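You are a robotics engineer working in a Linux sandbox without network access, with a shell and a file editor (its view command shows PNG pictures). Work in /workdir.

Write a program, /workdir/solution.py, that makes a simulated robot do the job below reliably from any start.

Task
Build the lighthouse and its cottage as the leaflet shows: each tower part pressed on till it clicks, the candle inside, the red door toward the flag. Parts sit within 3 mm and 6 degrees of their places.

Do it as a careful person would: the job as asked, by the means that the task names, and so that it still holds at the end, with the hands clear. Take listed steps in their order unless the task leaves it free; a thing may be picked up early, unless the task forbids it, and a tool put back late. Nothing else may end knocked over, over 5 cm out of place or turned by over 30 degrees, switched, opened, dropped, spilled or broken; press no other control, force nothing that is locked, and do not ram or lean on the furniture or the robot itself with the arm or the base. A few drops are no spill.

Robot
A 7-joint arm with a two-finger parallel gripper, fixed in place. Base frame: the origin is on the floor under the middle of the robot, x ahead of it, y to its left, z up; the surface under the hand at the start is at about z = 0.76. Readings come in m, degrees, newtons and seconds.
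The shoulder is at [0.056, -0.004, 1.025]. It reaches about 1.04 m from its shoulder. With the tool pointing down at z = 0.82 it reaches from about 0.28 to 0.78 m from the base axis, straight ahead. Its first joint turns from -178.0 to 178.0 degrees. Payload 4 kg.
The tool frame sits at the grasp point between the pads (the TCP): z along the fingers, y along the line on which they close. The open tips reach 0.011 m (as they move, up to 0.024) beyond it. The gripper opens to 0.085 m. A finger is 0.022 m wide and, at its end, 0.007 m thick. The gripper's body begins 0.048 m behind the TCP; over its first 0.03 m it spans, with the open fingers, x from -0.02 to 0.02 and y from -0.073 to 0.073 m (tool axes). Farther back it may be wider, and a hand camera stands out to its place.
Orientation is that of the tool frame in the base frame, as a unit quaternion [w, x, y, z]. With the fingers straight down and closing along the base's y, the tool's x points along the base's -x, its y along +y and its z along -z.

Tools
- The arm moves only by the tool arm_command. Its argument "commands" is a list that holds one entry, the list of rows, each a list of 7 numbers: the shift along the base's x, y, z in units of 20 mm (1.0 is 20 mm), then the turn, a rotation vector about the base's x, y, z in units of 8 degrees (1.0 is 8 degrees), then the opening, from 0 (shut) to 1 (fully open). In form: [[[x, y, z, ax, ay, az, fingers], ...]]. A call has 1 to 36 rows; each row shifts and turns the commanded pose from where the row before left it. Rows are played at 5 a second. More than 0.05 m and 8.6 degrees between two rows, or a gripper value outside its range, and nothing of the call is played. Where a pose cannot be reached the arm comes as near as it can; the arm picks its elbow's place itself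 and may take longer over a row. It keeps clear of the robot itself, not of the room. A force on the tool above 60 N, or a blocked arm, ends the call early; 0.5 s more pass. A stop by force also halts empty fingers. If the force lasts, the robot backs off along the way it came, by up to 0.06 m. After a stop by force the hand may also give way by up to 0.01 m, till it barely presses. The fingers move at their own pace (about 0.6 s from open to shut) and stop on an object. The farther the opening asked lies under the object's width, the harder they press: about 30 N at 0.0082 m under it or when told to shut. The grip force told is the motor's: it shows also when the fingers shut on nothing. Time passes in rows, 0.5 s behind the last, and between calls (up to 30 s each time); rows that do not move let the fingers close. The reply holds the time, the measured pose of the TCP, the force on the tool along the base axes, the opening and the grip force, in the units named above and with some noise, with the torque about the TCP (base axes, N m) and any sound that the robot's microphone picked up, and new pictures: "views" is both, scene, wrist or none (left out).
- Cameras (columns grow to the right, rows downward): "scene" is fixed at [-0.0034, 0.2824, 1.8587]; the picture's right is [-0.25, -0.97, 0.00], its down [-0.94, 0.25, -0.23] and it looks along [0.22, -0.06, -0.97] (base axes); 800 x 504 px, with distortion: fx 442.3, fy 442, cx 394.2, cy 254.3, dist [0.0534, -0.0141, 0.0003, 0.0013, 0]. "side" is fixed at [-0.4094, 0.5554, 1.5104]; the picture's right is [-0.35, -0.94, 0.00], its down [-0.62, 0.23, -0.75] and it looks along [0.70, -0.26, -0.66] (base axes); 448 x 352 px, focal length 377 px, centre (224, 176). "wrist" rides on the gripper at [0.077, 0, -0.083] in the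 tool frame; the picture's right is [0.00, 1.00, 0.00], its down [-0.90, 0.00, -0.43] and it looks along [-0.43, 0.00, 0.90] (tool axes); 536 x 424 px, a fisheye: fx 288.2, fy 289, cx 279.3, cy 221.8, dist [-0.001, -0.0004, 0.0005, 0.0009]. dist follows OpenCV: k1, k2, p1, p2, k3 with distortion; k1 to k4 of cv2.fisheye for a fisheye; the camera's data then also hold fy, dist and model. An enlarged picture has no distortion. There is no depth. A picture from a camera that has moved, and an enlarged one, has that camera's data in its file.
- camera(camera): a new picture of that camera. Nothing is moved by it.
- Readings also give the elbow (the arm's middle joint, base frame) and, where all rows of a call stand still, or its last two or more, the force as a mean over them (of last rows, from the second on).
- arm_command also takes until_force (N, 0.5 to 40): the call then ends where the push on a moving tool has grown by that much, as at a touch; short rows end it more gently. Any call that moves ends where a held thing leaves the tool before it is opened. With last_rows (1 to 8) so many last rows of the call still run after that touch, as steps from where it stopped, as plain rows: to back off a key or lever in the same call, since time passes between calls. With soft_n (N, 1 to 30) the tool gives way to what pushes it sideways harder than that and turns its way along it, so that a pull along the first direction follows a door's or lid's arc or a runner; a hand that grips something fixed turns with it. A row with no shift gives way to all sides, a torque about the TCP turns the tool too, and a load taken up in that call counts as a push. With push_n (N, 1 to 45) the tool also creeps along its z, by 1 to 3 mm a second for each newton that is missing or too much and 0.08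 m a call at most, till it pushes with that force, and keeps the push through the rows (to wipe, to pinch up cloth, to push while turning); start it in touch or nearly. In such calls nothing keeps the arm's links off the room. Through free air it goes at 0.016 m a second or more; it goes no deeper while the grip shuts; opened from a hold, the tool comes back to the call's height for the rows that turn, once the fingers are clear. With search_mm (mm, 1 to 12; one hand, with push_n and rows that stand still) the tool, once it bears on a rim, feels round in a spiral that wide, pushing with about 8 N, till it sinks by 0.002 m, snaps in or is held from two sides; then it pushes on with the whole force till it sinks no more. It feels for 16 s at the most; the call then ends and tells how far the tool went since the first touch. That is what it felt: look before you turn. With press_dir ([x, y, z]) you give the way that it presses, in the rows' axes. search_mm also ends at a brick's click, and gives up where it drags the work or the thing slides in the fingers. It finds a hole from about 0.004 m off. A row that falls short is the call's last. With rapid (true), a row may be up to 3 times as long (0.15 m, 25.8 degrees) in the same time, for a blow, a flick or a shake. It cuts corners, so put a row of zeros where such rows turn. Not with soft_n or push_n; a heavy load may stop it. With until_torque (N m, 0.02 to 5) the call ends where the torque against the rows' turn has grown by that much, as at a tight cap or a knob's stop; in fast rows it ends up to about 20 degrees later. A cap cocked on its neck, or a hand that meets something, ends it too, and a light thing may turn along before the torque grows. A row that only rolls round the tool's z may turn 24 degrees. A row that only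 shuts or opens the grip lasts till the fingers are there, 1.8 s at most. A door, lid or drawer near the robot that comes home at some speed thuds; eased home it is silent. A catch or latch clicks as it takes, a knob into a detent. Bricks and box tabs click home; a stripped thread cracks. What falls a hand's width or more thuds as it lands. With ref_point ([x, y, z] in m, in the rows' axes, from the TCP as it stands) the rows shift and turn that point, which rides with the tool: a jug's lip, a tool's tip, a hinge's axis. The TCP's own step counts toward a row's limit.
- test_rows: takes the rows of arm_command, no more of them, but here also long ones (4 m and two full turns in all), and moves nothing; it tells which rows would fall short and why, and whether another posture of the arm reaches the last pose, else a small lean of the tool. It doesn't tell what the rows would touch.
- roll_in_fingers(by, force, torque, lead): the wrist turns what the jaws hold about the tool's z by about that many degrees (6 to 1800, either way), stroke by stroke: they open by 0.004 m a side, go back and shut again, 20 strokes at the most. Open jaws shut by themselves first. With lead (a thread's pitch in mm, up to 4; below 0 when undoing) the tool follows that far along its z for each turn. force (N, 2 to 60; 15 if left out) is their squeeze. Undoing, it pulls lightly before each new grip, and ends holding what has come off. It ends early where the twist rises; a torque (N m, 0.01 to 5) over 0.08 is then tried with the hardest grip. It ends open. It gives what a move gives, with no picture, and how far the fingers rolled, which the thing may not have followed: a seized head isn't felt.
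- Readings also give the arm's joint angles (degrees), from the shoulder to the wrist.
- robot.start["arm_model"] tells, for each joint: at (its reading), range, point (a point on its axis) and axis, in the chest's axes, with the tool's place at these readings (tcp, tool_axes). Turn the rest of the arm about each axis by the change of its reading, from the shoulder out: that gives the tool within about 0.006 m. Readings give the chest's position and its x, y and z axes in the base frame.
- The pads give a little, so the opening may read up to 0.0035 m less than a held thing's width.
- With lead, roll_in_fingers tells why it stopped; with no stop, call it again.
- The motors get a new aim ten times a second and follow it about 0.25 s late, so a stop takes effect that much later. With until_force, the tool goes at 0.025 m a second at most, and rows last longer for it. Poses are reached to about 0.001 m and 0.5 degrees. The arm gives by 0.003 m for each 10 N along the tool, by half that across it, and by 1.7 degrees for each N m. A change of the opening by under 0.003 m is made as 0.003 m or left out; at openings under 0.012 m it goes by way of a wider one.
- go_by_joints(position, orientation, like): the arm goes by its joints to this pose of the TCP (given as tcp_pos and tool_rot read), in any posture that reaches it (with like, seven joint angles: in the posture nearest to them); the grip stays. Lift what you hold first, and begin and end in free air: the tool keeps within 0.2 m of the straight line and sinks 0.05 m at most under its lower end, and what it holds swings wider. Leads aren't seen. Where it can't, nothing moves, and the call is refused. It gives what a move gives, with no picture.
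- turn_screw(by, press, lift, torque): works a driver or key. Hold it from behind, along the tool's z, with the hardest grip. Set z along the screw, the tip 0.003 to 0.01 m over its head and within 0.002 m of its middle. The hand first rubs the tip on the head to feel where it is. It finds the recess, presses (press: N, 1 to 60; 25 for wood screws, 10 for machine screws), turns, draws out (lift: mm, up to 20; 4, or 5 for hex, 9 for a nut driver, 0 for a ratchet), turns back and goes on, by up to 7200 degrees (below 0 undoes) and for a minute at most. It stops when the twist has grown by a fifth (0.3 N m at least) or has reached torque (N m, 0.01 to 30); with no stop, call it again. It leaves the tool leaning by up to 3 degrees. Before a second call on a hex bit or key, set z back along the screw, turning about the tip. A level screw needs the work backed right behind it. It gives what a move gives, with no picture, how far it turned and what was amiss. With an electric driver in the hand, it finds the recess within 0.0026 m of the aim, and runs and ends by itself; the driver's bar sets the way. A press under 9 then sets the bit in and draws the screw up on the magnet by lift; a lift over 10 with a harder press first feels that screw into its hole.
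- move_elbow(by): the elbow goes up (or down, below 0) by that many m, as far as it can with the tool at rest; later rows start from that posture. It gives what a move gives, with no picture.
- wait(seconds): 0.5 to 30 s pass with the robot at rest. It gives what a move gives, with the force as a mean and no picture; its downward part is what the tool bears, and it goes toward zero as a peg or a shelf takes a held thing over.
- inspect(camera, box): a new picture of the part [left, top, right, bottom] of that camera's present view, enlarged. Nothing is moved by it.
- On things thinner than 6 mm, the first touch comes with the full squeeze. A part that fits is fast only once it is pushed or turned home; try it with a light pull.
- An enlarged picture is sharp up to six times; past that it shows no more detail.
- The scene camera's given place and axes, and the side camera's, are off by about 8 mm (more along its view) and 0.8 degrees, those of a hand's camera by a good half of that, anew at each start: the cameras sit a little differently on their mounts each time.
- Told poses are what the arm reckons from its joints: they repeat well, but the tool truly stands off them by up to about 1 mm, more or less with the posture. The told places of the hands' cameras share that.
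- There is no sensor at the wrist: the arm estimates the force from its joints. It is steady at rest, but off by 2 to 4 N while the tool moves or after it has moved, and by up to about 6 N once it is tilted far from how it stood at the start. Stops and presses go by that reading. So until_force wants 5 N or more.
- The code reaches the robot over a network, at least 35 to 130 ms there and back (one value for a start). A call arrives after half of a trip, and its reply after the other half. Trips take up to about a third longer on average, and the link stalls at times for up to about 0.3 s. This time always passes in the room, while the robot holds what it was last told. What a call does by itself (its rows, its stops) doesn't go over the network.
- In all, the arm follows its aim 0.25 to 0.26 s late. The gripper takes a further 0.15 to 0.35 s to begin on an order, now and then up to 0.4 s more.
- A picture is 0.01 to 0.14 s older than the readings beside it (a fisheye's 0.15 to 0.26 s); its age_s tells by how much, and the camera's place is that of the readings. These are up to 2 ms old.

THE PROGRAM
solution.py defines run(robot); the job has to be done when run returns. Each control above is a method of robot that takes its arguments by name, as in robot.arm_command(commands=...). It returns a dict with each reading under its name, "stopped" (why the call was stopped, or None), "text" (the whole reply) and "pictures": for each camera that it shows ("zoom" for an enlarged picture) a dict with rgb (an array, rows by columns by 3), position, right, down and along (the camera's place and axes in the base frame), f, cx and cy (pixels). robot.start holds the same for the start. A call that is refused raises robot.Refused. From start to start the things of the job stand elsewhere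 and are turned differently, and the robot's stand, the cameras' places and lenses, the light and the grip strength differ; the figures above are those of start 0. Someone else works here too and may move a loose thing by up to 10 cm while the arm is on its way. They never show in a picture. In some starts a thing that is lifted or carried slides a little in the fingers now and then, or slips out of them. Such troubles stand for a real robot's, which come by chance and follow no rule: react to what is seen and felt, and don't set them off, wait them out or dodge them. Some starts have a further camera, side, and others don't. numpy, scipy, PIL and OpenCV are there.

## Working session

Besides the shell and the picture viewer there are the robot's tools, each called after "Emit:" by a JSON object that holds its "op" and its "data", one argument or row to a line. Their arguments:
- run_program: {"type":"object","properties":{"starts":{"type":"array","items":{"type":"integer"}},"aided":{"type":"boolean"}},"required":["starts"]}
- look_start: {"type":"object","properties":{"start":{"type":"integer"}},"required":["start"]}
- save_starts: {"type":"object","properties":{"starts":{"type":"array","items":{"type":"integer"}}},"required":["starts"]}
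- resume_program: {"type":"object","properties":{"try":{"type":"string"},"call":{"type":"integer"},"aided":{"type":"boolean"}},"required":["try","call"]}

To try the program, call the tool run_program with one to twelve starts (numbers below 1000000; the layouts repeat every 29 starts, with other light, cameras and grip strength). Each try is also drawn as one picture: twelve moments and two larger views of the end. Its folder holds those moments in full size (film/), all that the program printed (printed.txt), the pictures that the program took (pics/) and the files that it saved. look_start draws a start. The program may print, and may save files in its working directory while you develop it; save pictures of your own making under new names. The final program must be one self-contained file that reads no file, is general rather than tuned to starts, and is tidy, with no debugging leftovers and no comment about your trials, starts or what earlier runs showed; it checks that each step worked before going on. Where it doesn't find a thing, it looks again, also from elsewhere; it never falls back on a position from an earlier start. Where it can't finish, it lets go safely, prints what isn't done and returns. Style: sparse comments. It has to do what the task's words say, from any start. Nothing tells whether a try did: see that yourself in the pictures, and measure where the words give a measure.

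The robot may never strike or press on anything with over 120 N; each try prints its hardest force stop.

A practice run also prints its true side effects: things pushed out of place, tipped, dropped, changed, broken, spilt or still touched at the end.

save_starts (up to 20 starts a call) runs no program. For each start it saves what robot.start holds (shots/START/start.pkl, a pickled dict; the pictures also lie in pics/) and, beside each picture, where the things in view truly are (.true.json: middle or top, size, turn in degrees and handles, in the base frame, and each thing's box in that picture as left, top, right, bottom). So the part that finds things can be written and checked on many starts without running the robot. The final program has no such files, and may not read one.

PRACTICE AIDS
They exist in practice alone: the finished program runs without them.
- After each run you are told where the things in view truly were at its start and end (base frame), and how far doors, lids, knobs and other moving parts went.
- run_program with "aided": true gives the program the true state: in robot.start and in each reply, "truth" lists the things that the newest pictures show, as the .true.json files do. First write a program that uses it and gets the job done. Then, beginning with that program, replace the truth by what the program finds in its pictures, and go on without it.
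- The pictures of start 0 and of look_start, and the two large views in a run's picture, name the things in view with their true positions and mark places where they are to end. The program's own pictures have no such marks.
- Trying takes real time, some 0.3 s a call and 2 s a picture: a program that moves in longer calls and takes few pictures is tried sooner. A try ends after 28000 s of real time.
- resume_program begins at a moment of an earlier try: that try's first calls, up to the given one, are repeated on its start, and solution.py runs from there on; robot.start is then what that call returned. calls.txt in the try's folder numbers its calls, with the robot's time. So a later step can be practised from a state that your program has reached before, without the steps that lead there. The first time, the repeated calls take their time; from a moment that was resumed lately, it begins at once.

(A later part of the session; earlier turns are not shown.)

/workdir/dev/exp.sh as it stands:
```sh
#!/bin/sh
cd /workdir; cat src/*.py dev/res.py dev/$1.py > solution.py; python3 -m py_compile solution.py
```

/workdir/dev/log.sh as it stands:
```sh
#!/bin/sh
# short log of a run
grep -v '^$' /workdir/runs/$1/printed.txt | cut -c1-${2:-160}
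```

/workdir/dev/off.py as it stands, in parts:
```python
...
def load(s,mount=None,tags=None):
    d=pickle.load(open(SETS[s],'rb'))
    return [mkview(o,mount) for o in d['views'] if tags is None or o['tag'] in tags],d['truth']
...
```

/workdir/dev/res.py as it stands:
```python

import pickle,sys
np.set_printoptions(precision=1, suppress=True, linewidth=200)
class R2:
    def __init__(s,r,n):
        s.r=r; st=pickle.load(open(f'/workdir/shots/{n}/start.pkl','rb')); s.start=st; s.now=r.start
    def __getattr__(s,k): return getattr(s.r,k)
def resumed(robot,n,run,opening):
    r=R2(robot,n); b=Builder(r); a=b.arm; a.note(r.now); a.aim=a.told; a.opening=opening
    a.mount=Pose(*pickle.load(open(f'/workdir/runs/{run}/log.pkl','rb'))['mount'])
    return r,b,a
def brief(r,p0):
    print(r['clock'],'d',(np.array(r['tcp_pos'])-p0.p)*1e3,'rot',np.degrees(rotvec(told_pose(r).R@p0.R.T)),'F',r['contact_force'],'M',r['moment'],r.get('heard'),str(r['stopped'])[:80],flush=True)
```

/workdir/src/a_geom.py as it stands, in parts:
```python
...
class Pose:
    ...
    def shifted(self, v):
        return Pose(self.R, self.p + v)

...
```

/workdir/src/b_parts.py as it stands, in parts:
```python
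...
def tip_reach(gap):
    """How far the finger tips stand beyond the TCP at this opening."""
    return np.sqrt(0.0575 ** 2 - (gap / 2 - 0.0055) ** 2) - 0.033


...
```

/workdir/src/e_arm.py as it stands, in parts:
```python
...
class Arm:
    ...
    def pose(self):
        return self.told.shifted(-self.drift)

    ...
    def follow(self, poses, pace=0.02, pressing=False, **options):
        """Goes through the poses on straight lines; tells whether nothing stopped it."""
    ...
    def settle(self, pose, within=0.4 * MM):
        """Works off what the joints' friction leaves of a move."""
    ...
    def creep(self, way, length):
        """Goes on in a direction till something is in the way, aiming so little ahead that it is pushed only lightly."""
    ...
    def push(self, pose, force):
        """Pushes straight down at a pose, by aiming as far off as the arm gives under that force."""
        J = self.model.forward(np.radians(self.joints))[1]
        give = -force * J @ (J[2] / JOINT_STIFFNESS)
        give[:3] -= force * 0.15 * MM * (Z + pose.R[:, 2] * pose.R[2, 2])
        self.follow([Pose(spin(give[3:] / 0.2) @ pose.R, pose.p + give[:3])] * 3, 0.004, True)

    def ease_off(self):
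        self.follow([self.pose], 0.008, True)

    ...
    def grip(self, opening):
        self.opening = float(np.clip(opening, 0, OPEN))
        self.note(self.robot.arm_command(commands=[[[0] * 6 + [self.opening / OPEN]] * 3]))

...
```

```bash
cd /workdir && dev/log.sh 023_start36 260 | head -30; echo; head -40 runs/023_start36/calls.txt | cut -c1-250; echo; dev/log.sh 023_start16 260 | head -90
```

```text
   8   11   test_rows: would fall short: row 2, 3, 4, 5, 6, 7, 8 (row 2: joint 1 at its end (1 is at the shoulder); short by 0.019 m and 8.0 degrees; another posture of the arm reaches the last pose)
   9   11   test_rows: would fall short: row 3, 4, 5, 6, 7, 8, 9, 10, 11, 12, 13, 14, 15, 16, 17, 18, 19, 20, 21, 22, 23 (row 3: joint 1 at its end (1 is at the shoulder); short by 0.003 m and 3.0 degrees; another posture of the arm reaches the last pose)
  10   12  UNTWIST [175. -38.  95.  70.  46.  93. -34.]
  11   12   test_rows: would fall short: row 2, 3, 4, 5, 6, 7, 8, 9 (row 2: joint 1 at its end (1 is at the shoulder); short by 0.028 m and 11.0 degrees; another posture of the arm reaches the last pose)
  12   12   test_rows: would fall short: row 2, 3, 4, 5, 6, 7, 8, 9, 10, 11, 12, 13, 14, 15, 16, 17, 18, 19, 20, 21, 22, 23 (row 2: joint 1 at its end (1 is at the shoulder); short by 0.003 m and 3.0 degrees; another posture of the arm reaches the last pose)
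  12   12 TROUBLE in travel : the arm finds no way
  12   12 TROUBLE in survey : the arm finds no way
Stopped, the arm finds no way.
Not in place: the cottage.
Not in place: the flag.
Not in place: the roof.
Not in place: the large white storey.
Not in place: the large red storey.
Not in place: the small white storey.
Not in place: the small red storey.
Not in place: the gallery.
Not in place: the candle.
Not in place: the lantern.
Not in place: the dome.
  12   12 END cpu 1 ['cottage', 'flag', 'roof', 'large white storey', 'large red storey', 'small white storey', 'small red storey', 'gallery', 'candle', 'lantern', 'dome']
  12   12 FINAL cot 253/-22/0/-21 fla 178/-53/90/-25 roo 354/-51/0/88 lws 144/-27/16/6 lrs 437/-60/17/0 sws 378/-90/0/44 srs 323/-122/0/0 gal 182/-153/0/0 can 335/-172/0/0 lan 252/-171/0/0 dom 381/-202/0/0

1 0.1 s inspect
2 2.8 s move_elbow
3 2.9 s test_rows
4 9.2 s arm_command
5 9.3 s inspect
6 9.4 s inspect
7 11.0 s move_elbow
8 11.1 s test_rows
9 11.2 s test_rows
10 12.1 s arm_command
11 12.2 s test_rows
12 12.3 s test_rows

  17   23 gauge True [-0.6 -0.6  0.5] -0.3 mount [-0.  -0.1 -0.1] [-6.9  1.2  1.9]
  29   40 survey 36s boards 2 holder True missing []
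  29   40 == cottage
  35   79  confirm cottage True d[-0.3  1.4  0.2] tilt 0.3/0 yaw -140/-140.0 0.49
  35   79  to_seat w40 pitch 0 tip [0. 0. 8.] | tilt 0 roll 15 op 58 c0.00 | tilt 0 roll 83 op 58 c0.00 | 0.60 0.1s
  45   94  reach d[-0.3  1.2  0.5] tilt 0.4/0 yaw -140/-140.0 tool err [ 0.4  0.3 -0.1] F [0.2 0.8 2.5] q [21. 43. -9. 94.  9. 45.  5.]
  46   96  took gap 40.0
  50  102  island True [ 0.5 -0.1  0.1] -0.4 0.76
  51  102  grasp change [ 0.4 -0.5  0.3] [-0.2  1.3  0.2] 0.53 d[0.2 0.7 0.1] tilt 1.0/0 yaw -50/-49.0
  54  105  grasp change [-0.   0.1 -0.1] [-0.1 -0.  -0.1] 0.56 d[-0.2  1.   0.4] tilt 0.2/1 yaw -50/-49.0
  58  109  lined up [ 0.5 -0.2 13.1] 0.1 F [1.  0.4 0.2]
  61  114    creep [0.  0.1 0.2] 0.2 F [-0.2 -0.8  6.4]
  61  114  slid True [0.  0.1 0.2] F [-0.2 -0.8  6.4]
  64  118 == cottage
  70  126   refit True [-0.2  0.2 -0.6] -0.3
  73  130  confirm cottage True d[-0.4  1.2  0.3] tilt 0.4/0 yaw -49/-49.0 0.50 seat [0.3 0.4 0.4 0.1]
  73  130 == flag
  79  138  confirm flag True d[ 0.1  0.7 -0.7] tilt 90.1/90 yaw 134/134.0 0.42
  79  138  to_seat NONE 0.1s
  79  138  to_board w10 pitch 135 tip [-0.  2. 98.] | tilt 45 roll 29 op 27 c5.45 | tilt 45 roll -88 op 27 c0.02 | 12.25 1.2s
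  79  138  move w10 pitch 135 tip [-0.  2. 98.] | tilt 45 roll 29 op 27 c5.45 | tilt 45 roll -88 op 27 c0.02 | 12.25
  89  153  reach d[-0.   0.8 -1. ] tilt 89.6/90 yaw 134/134.0 tool err [ 0.3 -0.5 -0.4] F [-0.7 -1.2 -0.2] q [ -6.  67. -31.  69.  -6.  11.  52.]
  90  155  took gap 9.6
  94  162  grasp change [ 4.6  2.3 -8.8] [  0.9 -14.   -2.7] 0.36 d[-0.3  1.4  7.2] tilt 103.6/93 yaw 35/33.0
 101  173    creep [ 0.   0.1 -0.3] 0.3 F [-1.5 -0.4  8.8]
 102  174    eased [ 0.1  0.3 -0.1] F [-1.7 -0.3  6. ]
 104  177  RESTAGED flag
 104  177 == flag
 110  187  confirm flag True d[-0.8  1.  -0.1] tilt 90.1/90 yaw 28/28.0 0.48
 110  187  to_seat w13 pitch 60 tip [ 0. -1. 31.] | tilt 30 roll -93 op 31 c0.04 | tilt 60 roll 46 op 31 c0.04 | 3.85 0.6s
 110  187  move w13 pitch 60 tip [ 0. -1. 31.] | tilt 30 roll -93 op 31 c0.04 | tilt 60 roll 46 op 31 c0.04 | 3.85
 117  197  reach d[-0.8  1.  -0.1] tilt 90.1/90 yaw 28/28.0 tool err [-0.2  0.4  0.2] F [ 1.1 -0.7 -0.2] q [ 12.  64. -18.  57. -15.  64. -76.]
 118  199  took gap 12.8
 122  208  island True [ 0.7 -0.5  0.2] -0.3 0.72
 123  208  grasp change [ 1.7 -0.2  7.6] [-3.9 -2.7  2.3] 0.45 d[ 0.1  1.  -1.5] tilt 3.0/3 yaw 171/170.0
 126  211  grasp change [ 0.1  0.1 -0.1] [-0.  -0.   0.1] 0.42 d[-0.4  0.7 -1. ] tilt 0.4/0 yaw 175/175.0
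 130  215  lined up [ 0.8  1.  20.4] 0.5 F [-0.5 -1.3 -2.5]
 134  222    creep [-0.4  0.3 -1.8] 0.3 F [-0.5 -1.4  0.1]
 134  222  slid True [-0.4  0.3 -1.8] F [-0.5 -1.4  0.1]
 137  226 == flag
 144  240   refit True [ 0.3  0.1 -0. ] -0.2
 144  240  confirm flag True d[-0.8  1.4  0.7] tilt 0.2/0 yaw 175/175.0 0.45 seat [  0.3  -0.2   0.2 135.6]
 144  240  move w10 pitch 0 tip [ 0.  0. 86.] | tilt 0 roll 114 op 27 c0.00 | tilt 0 roll -110 op 27 c0.01 | 3.80
 146  242   test_rows: would fall short: row 10, 11, 12, 13, 14 (row 10: joint 6, 7 at its end (1 is at the shoulder); short by 0.007 m and 14.0 degrees; another posture of the arm reaches the last pose)
 155  257  reach d[-0.7  1.3  0.7] tilt 0.2/0 yaw 175/175.0 tool err [-0.5 -0.1 -0. ] F [0.8 0.1 2.3] q [  40.   39.  -28.   88. -159.  -59.  -88.]
 156  258  took gap 9.1
 157  258    in hand 0.43 guess yaw 175 d[-0.1  1.  -0.3] tilt 0.5/0 yaw 175/175.0 rel 10 F [0.9 0.  2.4]
 159  262    in hand 0.33 guess yaw 74 d[-0.4  1.1  1.2] tilt 0.8/1 yaw 84/85.0 rel 20 F [-2.  -0.5  0.5]
 161  264    in hand 0.32 guess yaw 84 d[-0.2  0.9  1.9] tilt 1.3/1 yaw 84/85.0 rel 19 F [-2.3 -0.3  0.2]
 165  269  turned flag
 165  269 == flag
 166  269   test_rows: would fall short: row 6, 7 (row 6: the arm would meet the robot's body; short by 0.005 m and 4.0 degrees; another posture of the arm reaches the last pose)
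 167  269   test_rows: would fall short: row 2, 3, 4, 5, 6, 7, 8, 9, 10, 11, 12, 13, 14, 25, 26 (row 2: joint 5, 7 at its end (1 is at the shoulder); short by 0.002 m and 14.0 degrees; another posture of the arm reaches the last pose)
 168  272  UNTWIST [  53.   33.   -9.   33. -175. -115. -174.]
 169  272   test_rows: would fall short: row 10 (row 10: the arm would meet the robot's body; short by 0.024 m and 4.0 degrees; another posture of the arm reaches the last pose)
 170  272   test_rows: would fall short: row 2, 3, 4, 5, 6, 7, 8, 9, 10, 11, 12, 13, 14, 25, 26 (row 2: joint 5, 7 at its end (1 is at the shoulder); short by 0.01 m and 12.0 degrees; another posture of the arm reaches the last pose)
 170  272 TROUBLE in travel : the arm finds no way
 170  272 TROUBLE in attempt : the arm finds no way
 170  272 == flag
 171  272   test_rows: would fall short: row 10 (row 10: the arm would meet the robot's body; short by 0.024 m and 4.0 degrees; another posture of the arm reaches the last pose)
 172  272   test_rows: would fall short: row 2, 3, 4, 5, 6, 7, 8, 9, 10, 11, 12, 13, 14, 25, 26 (row 2: joint 5, 7 at its end (1 is at the shoulder); short by 0.01 m and 12.0 degrees; another posture of the arm reaches the last pose)
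 173  273  UNTWIST [  53.   33.   -9.   33. -175. -115. -174.]
 174  273   test_rows: would fall short: row 10 (row 10: the arm would meet the robot's body; short by 0.024 m and 4.0 degrees; another posture of the arm reaches the last pose)
 175  273   test_rows: would fall short: row 2, 3, 4, 5, 6, 7, 8, 9, 10, 11, 12, 13, 14, 25, 26 (row 2: joint 5, 7 at its end (1 is at the shoulder); short by 0.01 m and 12.0 degrees; another posture of the arm reaches the last pose)
 175  273 TROUBLE in travel : the arm finds no way
 175  273 TROUBLE in attempt : the arm finds no way
 175  273 == flag
 176  273   test_rows: would fall short: row 10 (row 10: the arm would meet the robot's body; short by 0.024 m and 4.0 degrees; another posture of the arm reaches the last pose)
 177  273   test_rows: would fall short: row 2, 3, 4, 5, 6, 7, 8, 9, 10, 11, 12, 13, 14, 25, 26 (row 2: joint 5, 7 at its end (1 is at the shoulder); short by 0.01 m and 12.0 degrees; another posture of the arm reaches the last pose)
 178  274  UNTWIST [  53.   33.   -9.   33. -175. -115. -173.]
 179  274   test_rows: would fall short: row 10 (row 10: the arm would meet the robot's body; short by 0.024 m and 4.0 degrees; another posture of the arm reaches the last pose)
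 180  274   test_rows: would fall short: row 2, 3, 4, 5, 6, 7, 8, 9, 10, 11, 12, 13, 14, 25, 26 (row 2: joint 5, 7 at its end (1 is at the shoulder); short by 0.01 m and 12.0 degrees; another posture of the arm reaches the last pose)
 180  274 TROUBLE in travel : the arm finds no way
 180  274 TROUBLE in attempt : the arm finds no way
 180  274 == flag
 181  274   test_rows: would fall short: row 10 (row 10: the arm would meet the robot's body; short by 0.024 m and 4.0 degrees; another posture of the arm reaches the last pose)
 182  274   test_rows: would fall short: row 2, 3, 4, 5, 6, 7, 8, 9, 10, 11, 12, 13, 14, 25, 26 (row 2: joint 5, 7 at its end (1 is at the shoulder); short by 0.01 m and 12.0 degrees; another posture of the arm reaches the last pose)
 183  275  UNTWIST [  53.   33.   -9.   32. -175. -115. -173.]
 184  275   test_rows: would fall short: row 10 (row 10: the arm would meet the robot's body; short by 0.024 m and 4.0 degrees; another posture of the arm reaches the last pose)
 185  275   test_rows: would fall short: row 2, 3, 4, 5, 6, 7, 8, 9, 10, 11, 12, 13, 14, 25, 26 (row 2: joint 5, 7 at its end (1 is at the shoulder); short by 0.01 m and 12.0 degrees; another posture of the arm reaches the last pose)
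 185  275 TROUBLE in travel : the arm finds no way
 185  275 TROUBLE in attempt : the arm finds no way
 185  275 == flag
 186  275   test_rows: would fall short: row 10 (row 10: the arm would meet the robot's body; short by 0.024 m and 4.0 degrees; another posture of the arm reaches the last pose)
 187  275   test_rows: would fall short: row 2, 3, 4, 5, 6, 7, 8, 9, 10, 11, 12, 13, 14, 25, 26 (row 2: joint 5, 7 at its end (1 is at the shoulder); short by 0.01 m and 12.0 degrees; another posture of the arm reaches the last pose)
 188  276  UNTWIST [  53.   33.   -9.   32. -175. -115. -173.]
 189  276   test_rows: would fall short: row 10 (row 10: the arm would meet the robot's body; short by 0.024 m and 4.0 degrees; another posture of the arm reaches the last pose)
 190  276   test_rows: would fall short: row 2, 3, 4, 5, 6, 7, 8, 9, 10, 11, 12, 13, 14, 25, 26 (row 2: joint 5, 7 at its end (1 is at the shoulder); short by 0.01 m and 12.0 degrees; another posture of the arm reaches the last pose)
 190  276 TROUBLE in travel : the arm finds no way
 190  276 TROUBLE in attempt : the arm finds no way
```

```bash
cd /workdir && python3 - <<'E'
import pickle,glob,numpy as np
np.set_printoptions(precision=3,suppress=True,linewidth=200)
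for f in sorted(glob.glob('shots/*/start.pkl'),key=lambda f:int(f.split('/')[1])):
    s=pickle.load(open(f,'rb')); print(f.split('/')[1],s['joint angles'],s['tcp_pos'],s['tool_rot'],s['elbow'])
print(s['arm_model'])
E
```

```text
0 [-45.9, 33.0, -86.2, 79.4, 33.2, 96.8, 145.0] [0.4594, 0.0157, 1.1127] [0.0, -0.001, 1.0, 0.0] [0.2082, -0.168, 1.3809]
1 [95.2, 22.4, -0.8, 84.1, 0.4, 73.4, 84.0] [0.012, 0.4595, 1.0147] [0.0, -0.001, 1.0, 0.001] [0.051, 0.1601, 1.4141]
2 [38.0, 26.0, -1.7, 72.1, 0.8, 81.9, 140.3] [0.4435, 0.3133, 1.0495] [0.0, -0.001, 1.0, 0.0] [0.2081, 0.109, 1.4028]
3 [-15.6, 23.8, -50.6, 85.3, 18.5, 79.6, 144.1] [0.4641, 0.1351, 1.0479] [0.0, -0.001, 1.0, 0.0] [0.217, -0.0521, 1.4121]
4 [58.2, 15.0, 4.0, 80.0, -1.1, 85.1, 125.6] [0.2995, 0.348, 1.094] [-0.001, 0.001, 1.0, 0.0] [0.1221, 0.0901, 1.431]
5 [94.0, 18.5, -1.0, 90.7, 0.3, 70.8, 84.9] [0.0229, 0.4285, 1.0111] [0.0, 0.0, 1.0, 0.0] [0.0561, 0.1339, 1.424]
6 [-32.1, 26.9, -66.3, 80.8, 24.5, 87.8, 147.4] [0.4736, 0.0681, 1.0838] [0.0, 0.0, 1.0, 0.0] [0.212, -0.106, 1.4028]
7 [-34.4, 23.3, -64.3, 85.5, 20.9, 84.3, 149.9] [0.4553, 0.0647, 1.0748] [0.0, -0.001, 1.0, 0.001] [0.1881, -0.0981, 1.414]
8 [83.2, 7.4, -0.5, 91.1, 0.0, 81.5, 96.3] [0.0992, 0.3628, 1.086] [0.0, 0.0, 1.0, 0.0] [0.072, 0.0531, 1.4419]
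9 [-9.4, 21.5, -47.4, 82.9, 15.8, 82.5, 142.0] [0.4481, 0.1656, 1.0684] [0.0, -0.002, 1.0, 0.0] [0.207, -0.0319, 1.418]
10 [98.0, 9.5, -0.7, 86.5, 0.2, 84.3, 81.3] [0.002, 0.376, 1.0977] [0.001, 0.0, 1.0, -0.003] [0.0561, 0.0689, 1.44]
11 [51.3, 15.0, 0.7, 84.3, -0.2, 80.6, 129.5] [0.3245, 0.3259, 1.0702] [0.0, 0.0, 1.0, 0.0] [0.133, 0.0819, 1.431]
12 [-1.7, 14.4, -38.2, 92.4, 9.2, 76.5, 142.3] [0.3979, 0.182, 1.0506] [-0.001, 0.0, 1.0, -0.001] [0.1609, -0.0099, 1.4331]
13 [77.0, 21.6, 0.8, 81.7, -0.3, 76.8, 103.7] [0.1663, 0.448, 1.0348] [0.0, 0.002, 1.0, -0.001] [0.0999, 0.1502, 1.4158]
14 [62.4, 4.4, -0.7, 90.2, 0.0, 85.4, 116.9] [0.2153, 0.3085, 1.1099] [0.0, 0.0, 1.0, 0.0] [0.0801, 0.0259, 1.444]
15 [-31.5, 25.5, -63.9, 91.8, 23.3, 77.4, 144.4] [0.4524, 0.0847, 1.0319] [0.001, 0.001, 1.0, 0.001] [0.2051, -0.0989, 1.4071]
16 [37.0, 14.2, -7.2, 82.3, 1.8, 83.6, 135.9] [0.3648, 0.28, 1.0886] [0.0, 0.0, 1.0, 0.0] [0.1448, 0.0569, 1.4331]
17 [0.2, 14.9, -31.1, 80.7, 7.6, 86.5, 149.1] [0.4305, 0.161, 1.1044] [0.0, 0.0, 1.0, 0.0] [0.1649, -0.0059, 1.4319]
18 [75.3, 6.1, -0.6, 90.5, 0.1, 83.3, 104.1] [0.1459, 0.3465, 1.0975] [0.0, 0.0, 1.0, 0.0] [0.077, 0.0421, 1.443]
19 [-6.1, 15.6, -37.2, 79.2, 9.4, 88.3, 149.6] [0.4358, 0.1466, 1.1135] [0.0, 0.0, 1.0, 0.0] [0.1682, -0.0181, 1.4311]
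{'at': [-6.09, 15.58, -37.23, 79.18, 9.36, 88.27, 149.6], 'range': [[-175.0, 175.0], [-126.0, 126.0], [-175.0, 175.0], [2.0, 145.0], [-175.0, 175.0], [-117.0, 117.0], [-175.0, 175.0]], 'point': [[0.06, 0.0, -0.1284], [0.0594, -0.0053, 0.0], [0.1149, -0.0177, 0.2026], [0.168, -0.0182, 0.4063], [0.3445, 0.0926, 0.4013], [0.4358, 0.1463, 0.3982], [0.4358, 0.1466, 0.2307]], 'axis': [[0.0, 0.0, 1.0], [0.1061, 0.9944, 0.0], [-0.2671, 0.0285, -0.9633], [-0.4951, 0.8535, 0.1625], [-0.8622, -0.5057, 0.0293], [-0.506, 0.8626, 0.0], [-0.0008, -0.0005, 1.0]], 'slides': [False, False, False, False, False, False, False], 'tcp': [0.4359, 0.1466, 0.0887], 'tool_axes': [[-1.0, 0.0001, -0.0008], [0.0001, 1.0, 0.0005], [0.0008, 0.0005, -1.0]]}
```

```bash
cd /workdir && for d in runs/022_* runs/023_*; do echo "## $d  elbow:$(grep -c move_elbow $d/calls.txt) calls:$(wc -l < $d/calls.txt)"; grep -v '^$' $d/printed.txt | awk '/== /{p=($4=="gallery"||$4=="lantern"); nm=$4} p&&/push|pop/{print nm,$0}' | cut -c1-150 | head -8; done
```

```text
## runs/022_start0  elbow:13 calls:586
gallery  447  664    push 27 [0.7 0.6 0.6] -> [-0.5 -0.2 -0.6] 0.4 F [ 1.3  0.6 20.1] gap 22.4
lantern  528  780    push 27 [ 0.3  0.3 -0.9] -> [ 0.2  0.7 -2.1] 0.1 F [-1.4 -1.2 23.1] gap 31.1
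## runs/022_start10  elbow:4 calls:610
gallery  453  690    push 27 [-0.1  0.4 -1. ] -> [ 0.3 -0.  -2.1] 0.2 F [-0.7 -0.2 24.8] gap 22.4
lantern  542  814    push 27 [-0.1 -0.2 -2. ] -> [-0.8  0.2 -3.5] 0.3 F [ 2.  -0.2 21.1] gap 31.2
## runs/022_start12  elbow:6 calls:564
gallery  419  676    push 27 [-0.   0.1 -0.2] -> [ 0.2  0.2 -1.3] 0.3 F [-1.9  1.5 26.8] gap 22.8
lantern  504  799    push 27 [-0.   0.7 -1.1] -> [-0.4  0.1 -1.7] 0.2 F [-0.4  0.5 25.2] gap 30.8
## runs/022_start14  elbow:7 calls:590
gallery  441  653    push 27 [ 0.4 -0.2  0.3] -> [ 0.  -0.1 -1.1] 0.2 F [ 0.3 -0.8 25.1] gap 22.0
lantern  528  775    push 27 [ 0.4  0.6 -1. ] -> [ 0.3 -0.1 -2.3] 0.0 F [ 0.7 -1.6 22. ] gap 30.8
## runs/022_start16  elbow:2 calls:316
## runs/022_start2  elbow:10 calls:590
gallery  447  716    push 27 [0.8 0.2 0.6] -> [ 0.2 -0.5 -0.6] 0.2 F [ 1.6  3.2 19.2] gap 22.8
lantern  530  836    push 27 [-0.1  0.5 -0.8] -> [ 0.4 -0.3 -2.4] 0.4 F [ 1.7 -0.4 24.7] gap 30.8
## runs/022_start3  elbow:4 calls:554
gallery  405  635    push 27 [0.2 0.8 0.9] -> [-0.8  0.6 -0.4] 0.4 F [ 3.1  2.2 18.9] gap 22.4
lantern  491  758    push 27 [ 0.4  0.1 -0.7] -> [-0.1  0.1 -2.3] 0.3 F [ 2.3 -2.7 20.9] gap 30.8
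## runs/022_start5  elbow:8 calls:587
gallery  442  657    push 27 [0.3 0.2 0.2] -> [-0.7 -0.6 -0.8] 0.3 F [ 2.4  0.6 20.4] gap 22.3
lantern  525  772    push 27 [ 0.6  0.1 -0.9] -> [ 0.   0.  -2.5] 0.5 F [ 3.  -2.8 20.8] gap 30.7
## runs/022_start8  elbow:70 calls:667
gallery  495  748    push 27 [0.2 0.1 0.8] -> [-0.3 -0.7 -0.5] 0.4 F [ 0.2  1.2 23.3] gap 22.4
lantern  590  883    push 27 [-0.2  0.3 -1.1] -> [ 0.2 -0.5 -2.5] 0.2 F [ 0.3 -0.9 24.7] gap 31.2
## runs/022_start9  elbow:7 calls:608
gallery  462  700    stop: None heard: snap, pop F [1.5, 3.4, 19.1] gap 0.0225
gallery  462  700    push 27 [0.6 0.2 0.2] -> [-0.2 -0.6 -1.3] 0.1 F [ 1.5  3.4 19.1] gap 22.5
gallery  463  701    push 33 [-0.2 -0.6 -1.3] -> [-0.  -0.5 -1.7] 0.2 F [ 0.8  2.4 28. ] gap 24.3
lantern  543  818    push 27 [ 0.5  1.  -0.7] -> [ 0.5 -1.1 -3. ] 0.3 F [ 2.2 -0.1 21.4] gap 32.4
## runs/023_start16  elbow:4 calls:250
## runs/023_start31  elbow:8 calls:588
gallery  444  696    push 27 [0.  0.4 1.1] -> [ 0.  -0.3  0.1] 0.4 F [-1.2  0.3 21.3] gap 22.4
lantern  524  813    push 27 [-0.5  0.6 -0.7] -> [-0.6 -0.  -2.2] 0.3 F [-0.4 -0.8 22.1] gap 30.4
## runs/023_start32  elbow:5 calls:567
gallery  420  670    push 27 [0.1 0.2 1.2] -> [-0.5 -0.4 -0. ] 0.4 F [ 1.6 -0.5 23.9] gap 22.4
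lantern  488  767    stop: None heard: snap, pop, pop F [0.6, 0.3, 5.3] gap 0.0417
lantern  506  796    push 27 [ 0.1  0.3 -0.7] -> [-1.4  0.9 -1.9] 0.3 F [ 0.7  1.6 25.5] gap 31.6
## runs/023_start35  elbow:9 calls:582
gallery  439  671    push 27 [0.4 0.3 0.6] -> [ 0.2  0.3 -0.6] 0.3 F [-0.6 -0.7 22.3] gap 22.8
lantern  522  790    push 27 [-0.1  0.3 -0.9] -> [ 0.2 -0.1 -2.4] 0.1 F [ 1.1 -1.  21.4] gap 30.8
## runs/023_start36  elbow:2 calls:12
## runs/023_start38  elbow:15 calls:730
gallery  433  674    push 27 [ 0.5 -0.1  0.4] -> [ 0.4 -0.5 -0.9] 0.3 F [ 0.7  0.  25.1] gap 22.1
lantern  517  793    stop: None heard: snap, pop F [1.9, -0.9, 20.3] gap 0.0369
lantern  517  793    push 27 [ 0.3  0.6 -1.4] -> [ 1.  -2.  -4.7] 0.5 F [ 1.9 -0.9 20.3] gap 36.9
lantern  518  795    stop: row 5: the held thing left the tool heard: snap, pop F [1.8, 0.7, 5.7] gap 0.0348
lantern  518  795    push 33 [ 1.  -2.  -4.7] -> [  1.3  -4.5 -14.9] 0.7 F [1.8 0.7 5.7] gap 34.8
lantern  519  798    stop: None heard: pop, snap F [2.4, 0.3, 33.7] gap 0.0328
lantern  519  798    push 39 [  1.3  -4.5 -14.9] -> [  0.8  -4.2 -20.4] 1.0 F [ 2.4  0.3 33.7] gap 32.8
lantern  520  800    push 45 [  0.8  -4.2 -20.4] -> [  0.9  -4.4 -20.8] 1.4 F [ 2.   0.1 46.5] gap 33.5
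## runs/023_start39  elbow:4 calls:654
gallery  505  742    push 27 [ 0.4 -0.1  0.6] -> [-0.1 -0.2 -0.6] 0.1 F [-1.5 -0.9 23.8] gap 22.6
lantern  593  865    stop: None heard: snap, pop F [0.9, -0.8, 18.5] gap 0.0326
lantern  593  865    push 27 [ 0.4  0.2 -0.9] -> [ 2.2 -1.8 -4.7] 0.8 F [ 0.9 -0.8 18.5] gap 32.6
lantern  594  867    push 33 [ 2.2 -1.8 -4.7] -> [ 4.1 -2.9 -3.7] 0.5 F [-1.5 -1.5  4.4] gap 28.5
lantern  595  868    stop: row 1: the held thing left the tool heard: pop F [-0.2, -0.8, 0.7] gap 0.03
## runs/023_start41  elbow:9 calls:541
gallery  395  609    push 27 [0.5 1.  1.5] -> [0.3 1.5 0.2] 0.4 F [ 0.8 -0.5 21.7] gap 22.4
lantern  480  730    push 27 [ 0.3  0.2 -0.5] -> [-0.7 -0.6 -1.9] 0.4 F [ 0.4  3.2 18.5] gap 30.4
## runs/023_start45  elbow:7 calls:595
gallery  436  683    push 27 [0.2 0.5 0.6] -> [ 0.6 -0.3 -0.6] 0.3 F [ 0.3  1.  24. ] gap 22.9
lantern  522  803    push 27 [-0.   0.9 -0.6] -> [-0.3 -0.1 -2. ] 0.3 F [-1.   0.7 21.3] gap 30.9
## runs/023_start48  elbow:36 calls:617
gallery  413  617    push 27 [ 0.2 -0.1  0.8] -> [ 0.2 -0.5 -0.1] 0.3 F [ 0.7 -0.1 24.9] gap 22.3
lantern  534  798    push 27 [ 0.5 -0.3 -0.9] -> [ 0.5 -1.3 -2.6] 0.2 F [-0.2  0.6 21.6] gap 30.7
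```

```bash
cd /workdir && grep -n "def press" -A42 src_bak2/k_job.py | head -80; grep -n "def fit_on" -A30 src_bak2/k_job.py | head -50; for d in runs/018_start1[1-4]; do echo "## $d"; grep -v '^$' $d/printed.txt | awk '/== /{p=($4=="lantern"); nm=$4} p{print}' | cut -c1-150 | grep -v "confirm\|grasp\|island\|refit\|reach\|to_seat" | head -14; done
```

```text
169:    def press(self, part):
170-        """Presses on a seated part's top, harder each time; tells whether it and all under it have clicked."""
171-        arm, stance = self.arm, self.planner.pressing(part)
172-        if not stance:
173-            raise Trouble("the fingers cannot get on to it")
174-        wanted = 1 + sum(other.clicks and other.placed for other in self.world.parts)
175-        arm.opening, top = stance.opening, stance.tool
176-        arm.travel(top.shifted(Z * stance.back))
177-        arm.follow([top.shifted(Z * 0.008)], 0.008, until_force=7)
178-        if not arm.stopped:
179-            arm.settle(top.shifted(Z * 0.008))
180-            arm.follow([top.shifted(-Z * 0.014)], 0.003, True, until_force=6)
181-        touched = arm.stopped and abs(arm.pose.p[2] - top.p[2]) < 0.004
182-        for force in (27, 33, 39, 45) if touched else ():
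183-            arm.push(force)
184-            if arm.snaps >= wanted:
185-                break
186-        arm.ease_off()
187-        arm.follow([arm.pose.shifted(Z * stance.back)], 0.012)
188-        if not touched:
189-            raise Trouble("its top is not where it should be")
190-        if part.pressed and arm.snaps < wanted:
191-            print(f"The {part.name} sits right and gives no more under a hard press, but made no click.")
192-            arm.snaps = wanted
193-        part.pressed = True
194-        return arm.snaps >= wanted
195-
196-    def bring(self, part):
197-        """Puts a part on its seat or, if the hand cannot do that in one go, lays it ready on a board."""
198-        planner, staged = self.planner, part.staged
199-        part.staged = False
200-        if move := not staged and planner.to_seat(part, 4 if part.stands else 5.5):
201-            self.fit_on(part, move)
202-        elif move := not staged and planner.to_board(part):
203-            self.restage(part, move)
204-            part.staged, part.failed = True, []
205-        elif move := planner.to_seat(part, 10):
206-            self.fit_on(part, move)
207-        else:
208-            raise Trouble("the fingers cannot get round it")
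209-
210-    def turn_flag(self, part):
211-        """Turns the standing flag till the pennant points as in the leaflet. It may spin as the fingers shut."""
155:    def fit_on(self, part, move):
156-        arm, seat = self.arm, self.world.island.inv() @ move.target
157-        self.take(part, move)
158-        self.lift()
159-        for _ in range(3):
160-            if self.slide_on(self.line_up(seat)):
161-                break
162-            arm.ease_off()
163-            arm.follow([arm.pose.shifted(Z * 0.02)], 0.005)
164-        else:
165-            raise Trouble("it does not go on")
166-        self.let_go(move.leave)
167-        part.pose, part.failed, part.pressed = self.world.island @ seat, [], False
168-
169-    def press(self, part):
170-        """Presses on a seated part's top, harder each time; tells whether it and all under it have clicked."""
171-        arm, stance = self.arm, self.planner.pressing(part)
172-        if not stance:
173-            raise Trouble("the fingers cannot get on to it")
174-        wanted = 1 + sum(other.clicks and other.placed for other in self.world.parts)
175-        arm.opening, top = stance.opening, stance.tool
176-        arm.travel(top.shifted(Z * stance.back))
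177-        arm.follow([top.shifted(Z * 0.008)], 0.008, until_force=7)
178-        if not arm.stopped:
179-            arm.settle(top.shifted(Z * 0.008))
180-            arm.follow([top.shifted(-Z * 0.014)], 0.003, True, until_force=6)
181-        touched = arm.stopped and abs(arm.pose.p[2] - top.p[2]) < 0.004
182-        for force in (27, 33, 39, 45) if touched else ():
183-            arm.push(force)
184-            if arm.snaps >= wanted:
185-                break
## runs/018_start11
 464  745 == lantern
 483  775  took gap 41.3
 495  791  lined up [-0.  -0.8 10.9] 0.4 F [-0.3 -0.6 -1.3]
 497  794    push 11 [-0.3 -0.6  1.8] -> [-0.6 -0.5  1.6] 0.5 F [-1.  -2.4  8.7] gap 40.6
 497  794  slid True [-0.6 -0.5  1.6] F [-1.  -2.4  8.7]
 500  798 == lantern
 508  809  pressing tilt 0 roll 0 c0.00
 515  822    stop: None heard: snap F [0.0, -0.7, 22.3] gap 0.0308
 515  822    push 27 [ 0.1  0.5 -0.6] -> [-0.5 -0.  -2.2] 0.2 F [ 0.  -0.7 22.3] gap 30.8
 517  825  press True 6
## runs/018_start12
 460  707 == lantern
 475  730  took gap 40.8
 484  742  lined up [-0.  -0.1 10.9] 0.2 F [-0.1  1.9  3.3]
 486  746    push 11 [0.3 0.3 1.2] -> [-0.   0.1  1. ] 0.5 F [-0.1  2.3 12.5] gap 40.8
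 486  746  slid True [-0.   0.1  1. ] F [-0.1  2.3 12.5]
 487  747    eased [0.2 0.2 1.2] F [-1.3  1.2  4.6]
 489  750 == lantern
 495  758  pressing tilt 0 roll 0 c0.00
 500  768    stop: None heard: snap F [-1.5, 3.3, 24.8] gap 0.0308
 500  768    push 27 [ 0.5  0.5 -1.5] -> [-0.   0.  -3.1] 0.2 F [-1.5  3.3 24.8] gap 30.8
 501  770    eased [ 0.2  0.1 -2.6] F [-2.3 -0.2  5.4]
 502  771  press True 6
## runs/018_start13
 453  680 == lantern
 467  702  took gap 40.4
 479  716  lined up [-0.6 -1.  11.1] 0.1 F [-2.6 -1.3  0.7]
 481  719    push 11 [-0.4  0.2  5.8] -> [-0.7 -0.3  1.9] 0.2 F [-2.2 -1.1  3.2] gap 40.4
 482  721    push 11 [-0.7 -0.3  1.9] -> [-0.8  0.   1.6] 0.1 F [-1.7 -1.2 10.2] gap 40.4
 482  721  slid True [-0.8  0.   1.6] F [-1.7 -1.2 10.2]
 485  725 == lantern
 491  732  pressing tilt 0 roll 0 c0.00
 500  746    stop: None heard: snap F [-0.8, -1.0, 24.9] gap 0.0312
 500  746    push 27 [ 0.4  0.2 -0.7] -> [ 0.2  0.  -2.3] 0.1 F [-0.8 -1.  24.9] gap 31.2
 501  748    stop: row 3: the held thing left the tool heard: None F [-0.9, -0.9, 1.0] gap 0.0304
 502  749  press True 6
## runs/018_start14
 514  796 == lantern
 530  823  took gap 41.0
 543  838  lined up [ 0.1 -0.4 11. ] 0.2 F [ 1.1  0.1 -0.5]
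 545  842    push 11 [0.2 0.2 5.5] -> [-0.3 -0.6  1.2] 0.4 F [0.7 0.9 2.5] gap 41.0
 546  843    push 11 [-0.3 -0.6  1.2] -> [-0.5 -1.   0.5] 0.4 F [1.8 1.5 8.2] gap 41.0
 546  843  slid True [-0.5 -1.   0.5] F [1.8 1.5 8.2]
 549  847 == lantern
 557  860  pressing tilt 0 roll 0 c0.00
 567  876    stop: None heard: snap F [0.0, -0.1, 24.6] gap 0.0312
 567  876    push 27 [-0.4 -0.1 -0.2] -> [-0.3  0.  -2. ] 0.3 F [ 0.  -0.1 24.6] gap 31.2
 568  878    stop: row 3: the held thing left the tool heard: None F [0.8, -1.2, 3.6] gap 0.0304
 569  879  press True 6
```

```bash
cd /workdir && dev/log.sh 023_start38 170 | awk '$1>=476 && $1<=530'; dev/log.sh 023_start39 170 | awk '$1>=575 && $1<=625'; sed -n 505,520p runs/023_start38/calls.txt
```

```text
 477  736  confirm lantern True d[ 0.3 -1.  -0.1] tilt 0.3/0 yaw 0/-127.0 0.62
 477  736  to_seat w42 pitch 0 tip [ 0.  0. 16.] | tilt 0 roll -4 op 60 c0.09 | tilt 0 roll 5 op 60 c0.00 | 0.68 0.1s
 483  745  reach d[ 0.3 -0.9 -0.2] tilt 0.3/0 yaw 0/-127.0 tool err [ 0.5  0.3 -0.6] F [0.2 1.3 1.2] q [23. 70.  8. 30. -7. 80. -4.]
 484  747  took gap 41.1
 488  753  island True [-0.1  0.6 -0.3] -0.1 0.70
 489  753  grasp change [-0.2 -0.1  0.3] [ 0.1  0.4 -0. ] 0.63 d[ 0.  -0.7 -0.2] tilt 0.6/0 yaw 20/-107.0
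 492  757  grasp change [-0.2 -0.1 -0. ] [-0.  -0.1  0. ] 0.63 d[ 0.4 -1.6 -0.6] tilt 0.2/0 yaw 20/-107.0
 495  760  lined up [ 0.1  0.2 11.6] 0.4 F [-1.1  1.3  1.2]
 498  765    creep [ 0.3 -0.2  1.3] 0.5 F [-1.4  1.3  9. ]
 498  765  slid True [ 0.3 -0.2  1.3] F [-1.4  1.3  9. ]
 501  769 == lantern
 507  777   refit True [0.3 0.2 0. ] -0.1
 507  777  confirm lantern True d[ 0.8 -1.1  0.1] tilt 0.5/0 yaw 20/-107.0 0.64 seat [0.4 1.8 0.5 0. ]
 507  777  pressing tilt 0 roll 0 c0.00
 516  790    creep [ 0.3  0.6 -1.4] 0.4 F [0.1 0.5 7.8]
 517  793    stop: None heard: snap, pop F [1.9, -0.9, 20.3] gap 0.0369
 517  793    push 27 [ 0.3  0.6 -1.4] -> [ 1.  -2.  -4.7] 0.5 F [ 1.9 -0.9 20.3] gap 36.9
 518  795    stop: row 5: the held thing left the tool heard: snap, pop F [1.8, 0.7, 5.7] gap 0.0348
 518  795    push 33 [ 1.  -2.  -4.7] -> [  1.3  -4.5 -14.9] 0.7 F [1.8 0.7 5.7] gap 34.8
 519  798    stop: None heard: pop, snap F [2.4, 0.3, 33.7] gap 0.0328
 519  798    push 39 [  1.3  -4.5 -14.9] -> [  0.8  -4.2 -20.4] 1.0 F [ 2.4  0.3 33.7] gap 32.8
 520  800    push 45 [  0.8  -4.2 -20.4] -> [  0.9  -4.4 -20.8] 1.4 F [ 2.   0.1 46.5] gap 33.5
 521  802    eased [  1.5  -4.6 -19.7] F [1.1 0.7 7.7]
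 522  804    stop: None heard: thud, thud, thud, thud F [0.0, 2.7, 0.5] gap 0.0291
 522  804  press False 5
 522  804 == lantern
 528  812  LOST lantern
 528  812  confirm lantern False NO POSE 
 577  842 == lantern
 583  850   refit True [ 0.2  0.1 -0.5] -0.4
 583  850  confirm lantern True d[-0.8  2.  -0.4] tilt 0.3/0 yaw 17/111.0 0.57 seat [0.4 1.9 0.3 0. ]
 583  850  pressing tilt 8 roll 0 c0.50
 592  863    creep [ 0.4  0.2 -0.9] 0.5 F [-0.6 -2.4  6.9]
 593  865    stop: None heard: snap, pop F [0.9, -0.8, 18.5] gap 0.0326
 593  865    push 27 [ 0.4  0.2 -0.9] -> [ 2.2 -1.8 -4.7] 0.8 F [ 0.9 -0.8 18.5] gap 32.6
 594  867    stop: row 3: the held thing left the tool heard: snap F [-1.5, -1.5, 4.4] gap 0.0285
 594  867    push 33 [ 2.2 -1.8 -4.7] -> [ 4.1 -2.9 -3.7] 0.5 F [-1.5 -1.5  4.4] gap 28.5
 595  868    stop: row 1: the held thing left the tool heard: pop F [-0.2, -0.8, 0.7] gap 0.03
 596  869    stop: None heard: snap F [-1.2, 0.1, -0.9] gap 0.03
 596  869  press True 6
 596  869 == dome
 602  878  confirm dome True d[-0.6  1.4  0.4] tilt 15.7/16 yaw 0/6.0 0.62
 602  878  to_seat w51 pitch 0 tip [0. 0. 2.] | tilt 16 roll 21 op 69 c0.05 | tilt 0 roll 3 op 69 c0.72 | 1.98 0.7s
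 609  890  reach d[-0.7  1.2  0.4] tilt 15.8/16 yaw 0/6.0 tool err [ 0.6 -1.1 -0.2] F [-1.2 -2.4  1.5] q [ -6.  48. -19.  90.   8.  31.  19.]
 610  892  took gap 51.1
 614  898  island True [ 0.3  0.2 -0.2] -0.5 0.59
 615  898  grasp change [ 0.2 -0.  -0.8] [ 0.3  0.2 -0. ] 0.49 d[-0.1  1.8  0.8] tilt 0.3/0 yaw 17/22.0
 618  902  grasp change [ 0.1  0.  -0.1] [-0.  0.  0.] 0.47 d[-0.8  1.1  1.3] tilt 0.3/0 yaw 17/22.0
 619  903  lined up [-0.1 -0.4 10.9] 0.3 F [ 0.5 -0.3 -0.7]
 621  906    creep [-0.1  0.7  1.5] 0.3 F [-0.9 -1.3  5.6]
 621  906  slid True [-0.1  0.7  1.5] F [-0.9 -1.3  5.6]
 624  911 == dome
505 772.2 s test_rows
506 776.8 s arm_command
507 776.9 s inspect
508 778.0 s test_rows
509 781.1 s arm_command
510 782.8 s arm_command
511 783.8 s arm_command
512 784.8 s arm_command
513 785.8 s arm_command
514 786.8 s arm_command
515 788.6 s arm_command
516 790.4 s arm_command
517 793.0 s arm_command
518 795.3 s arm_command
519 798.4 s arm_command
520 800.2 s arm_command
```

Emit:
{"op": "save_starts", "data": {
  "starts": [38,39,36]
}}

```text
shots/38: start.pkl, pics/000_scene.true.json, pics/000_wrist.true.json, pics/000_side.true.json
shots/39: start.pkl, pics/000_scene.true.json, pics/000_wrist.true.json, pics/000_side.true.json
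shots/36: start.pkl, pics/000_scene.true.json, pics/000_wrist.true.json, pics/000_side.true.json
```

```bash
cd /workdir && dev/log.sh 023_start39 170 | awk '$1>=555 && $1<=578'; cat > dev/x6.py <<'E'
def which(robot):
    j=robot.start['tcp_pos']
    return j
def run(robot):
    r,b,a=resumed(robot,38,'023_start38',0); p0=a.told
    note=a.note
    def n(o): note(o); brief(o,p0); print('      gap',o['finger_gap'],o['finger_force'])
    a.note=n
    g=a.pose
    for f in (14,20,25,30,35):
        print('push',f); a.push(Pose(g.R,a.pose.p),f)
        if a.snaps: break
    a.ease_off(); a.grip(.06); a.follow([a.pose.shifted(Z*.05)])
E
dev/exp.sh x6
```

```text
 560  820  reach d[-0.2  1.2 -0.2] tilt 0.1/0 yaw 0/95.0 tool err [ 0.4 -0.3 -0. ] F [-0.3 -0.1  0.6] q [22. 59. -7. 55.  7. 66.  2.]
 561  821  took gap 41.4
 565  827  island True [ 0.3 -0.3 -0.4] -0.4 0.64
 566  827  grasp change [-0.3  0.  -0.3] [-0.3  0.2 -0. ] 0.55 d[-0.3  0.8 -0.6] tilt 0.1/1 yaw 17/112.0
 569  831  grasp change [ 0.3 -0.1 -0.2] [ 0.1  0.1 -0. ] 0.57 d[-0.1  1.6 -0.2] tilt 0.1/1 yaw 17/112.0
 571  833  lined up [-0.1  0.  11.1] 0.1 F [-1.1 -1.1 -0.2]
 574  837    creep [-0.   0.4  1.7] 0.3 F [-2.5 -1.5  8.1]
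 574  837  slid True [-0.   0.4  1.7] F [-2.5 -1.5  8.1]
 577  842 == lantern
```

Emit:
{"op": "resume_program", "data": {
  "try": "023_start38",
  "call": 498,
  "aided": true
}}

```text
start 38: the program ran to its end; ended at 771 s after 4 calls; force stops 0; side effects: none; picture: runs/026_start38/film.png
truly, at the start (base frame, m): rocky island middle [0.505, 0.349, 0.78], turned 140.0 degrees; battery candle middle [0.606, 0.103, 0.785], turned -120.0 degrees; white cottage middle [0.769, 0.139, 0.787], turned 78.0 degrees; blue cottage roof middle [0.788, 0.013, 0.782], turned 170.0 degrees; yellow flag pole middle [0.891, 0.105, 0.764], turned 119.0 degrees; large white storey middle [0.414, 0.517, 0.787], turned -70.0 degrees; large red storey middle [0.128, 0.614, 0.788], turned 63.0 degrees; small white storey middle [0.233, 0.673, 0.788], turned -92.0 degrees; small red storey middle [0.163, 0.545, 0.788], turned -127.0 degrees; blue gallery middle [0.309, 0.579, 0.781], turned -170.0 degrees; clear lantern middle [0.72, 0.252, 0.788], turned -127.0 degrees; red dome middle [0.673, 0.094, 0.788], turned -45.0 degrees; cottage board middle [0.726, 0.14, 0.775], turned -45.0 degrees
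truly, at the end (base frame, m): rocky island middle [0.505, 0.349, 0.78], turned 140.0 degrees; battery candle middle [0.534, 0.308, 0.957], turned -101.0 degrees; white cottage middle [0.464, 0.376, 0.808], turned 140.0 degrees; blue cottage roof middle [0.464, 0.376, 0.833], turned 140.0 degrees; yellow flag pole middle [0.512, 0.408, 0.822], turned 139.0 degrees; large white storey middle [0.534, 0.309, 0.814], turned -130.0 degrees; large red storey middle [0.534, 0.309, 0.846], turned 23.0 degrees; small white storey middle [0.534, 0.309, 0.878], turned -131.0 degrees; small red storey middle [0.534, 0.309, 0.91], turned -167.0 degrees; blue gallery middle [0.534, 0.309, 0.935], turned 165.0 degrees; clear lantern middle [0.534, 0.309, 0.96], turned -107.0 degrees; red dome middle [0.673, 0.094, 0.788], turned -45.0 degrees; lighthouse leaflet middle [0.7, 0.53, 0.893], turned -45.0 degrees; cottage board middle [0.726, 0.14, 0.775], turned -45.0 degrees
push 14
766.5 d [-0.2 -0.2 -1.5] rot [-0.1 -0.   0. ] F [-1.7, 1.2, 19.7] M [-0.16, -0.12, 0.0] snap None
      gap 0.0411 28.1
767.5 d [-0.3 -0.2 -1.5] rot [-0.2 -0.1  0. ] F [-2.1, 1.3, 9.1] M [-0.13, 0.0, 0.05] None None
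      gap 0.0411 28.5
769.5 d [-0.4 -0.3 -1.6] rot [-0.2 -0.1  0. ] F [-0.3, 2.1, 1.4] M [-0.05, -0.08, 0.05] None None
      gap 0.0603 0.0
770.9 d [-0.6 -0.4 43.4] rot [-0.2 -0.1  0. ] F [0.5, -0.1, 1.0] M [0.16, 0.08, -0.2] None None
      gap 0.0603 0.1
```

```bash
cd /workdir && cat > dev/x7.py <<'E'
def run(robot):
    r,b,a=resumed(robot,38,'023_start38',0); 
    g=a.pose; a.ease_off(); a.grip(.06); a.follow([g.shifted(Z*.05)])
    note=a.note
    def n(o): note(o); brief(o,p0); print('      gap',o['finger_gap'],o['finger_force'])
    for gap in (.020,.030):
        a.note=note
        a.grip(gap)
        top=g.shifted(Z*(.0384-.016-.0013+tip_reach(.042)*-1+tip_reach(.042)*0+0))
        top=Pose(g.R,g.p-Z*tip_reach(.041)+Z*(.0384-.016)+Z*tip_reach(gap)); p0=top
        a.follow([top.shifted(Z*.008)],.008); a.settle(top.shifted(Z*.008))
        a.note=n; print('GAP',gap)
        a.creep(-Z,.014)
        for f in (16,22,28,34):
            print('push',f); a.push(Pose(top.R,a.pose.p),f)
            if f==28: robot.inspect(camera='wrist',box=[170,170,390,400])
            if a.gap>gap+.004 or a.pose.p[2]<top.p[2]-.005: break
        a.ease_off(); a.follow([top.shifted(Z*.03)])
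E
dev/exp.sh x7
```

```text
(no output)
```

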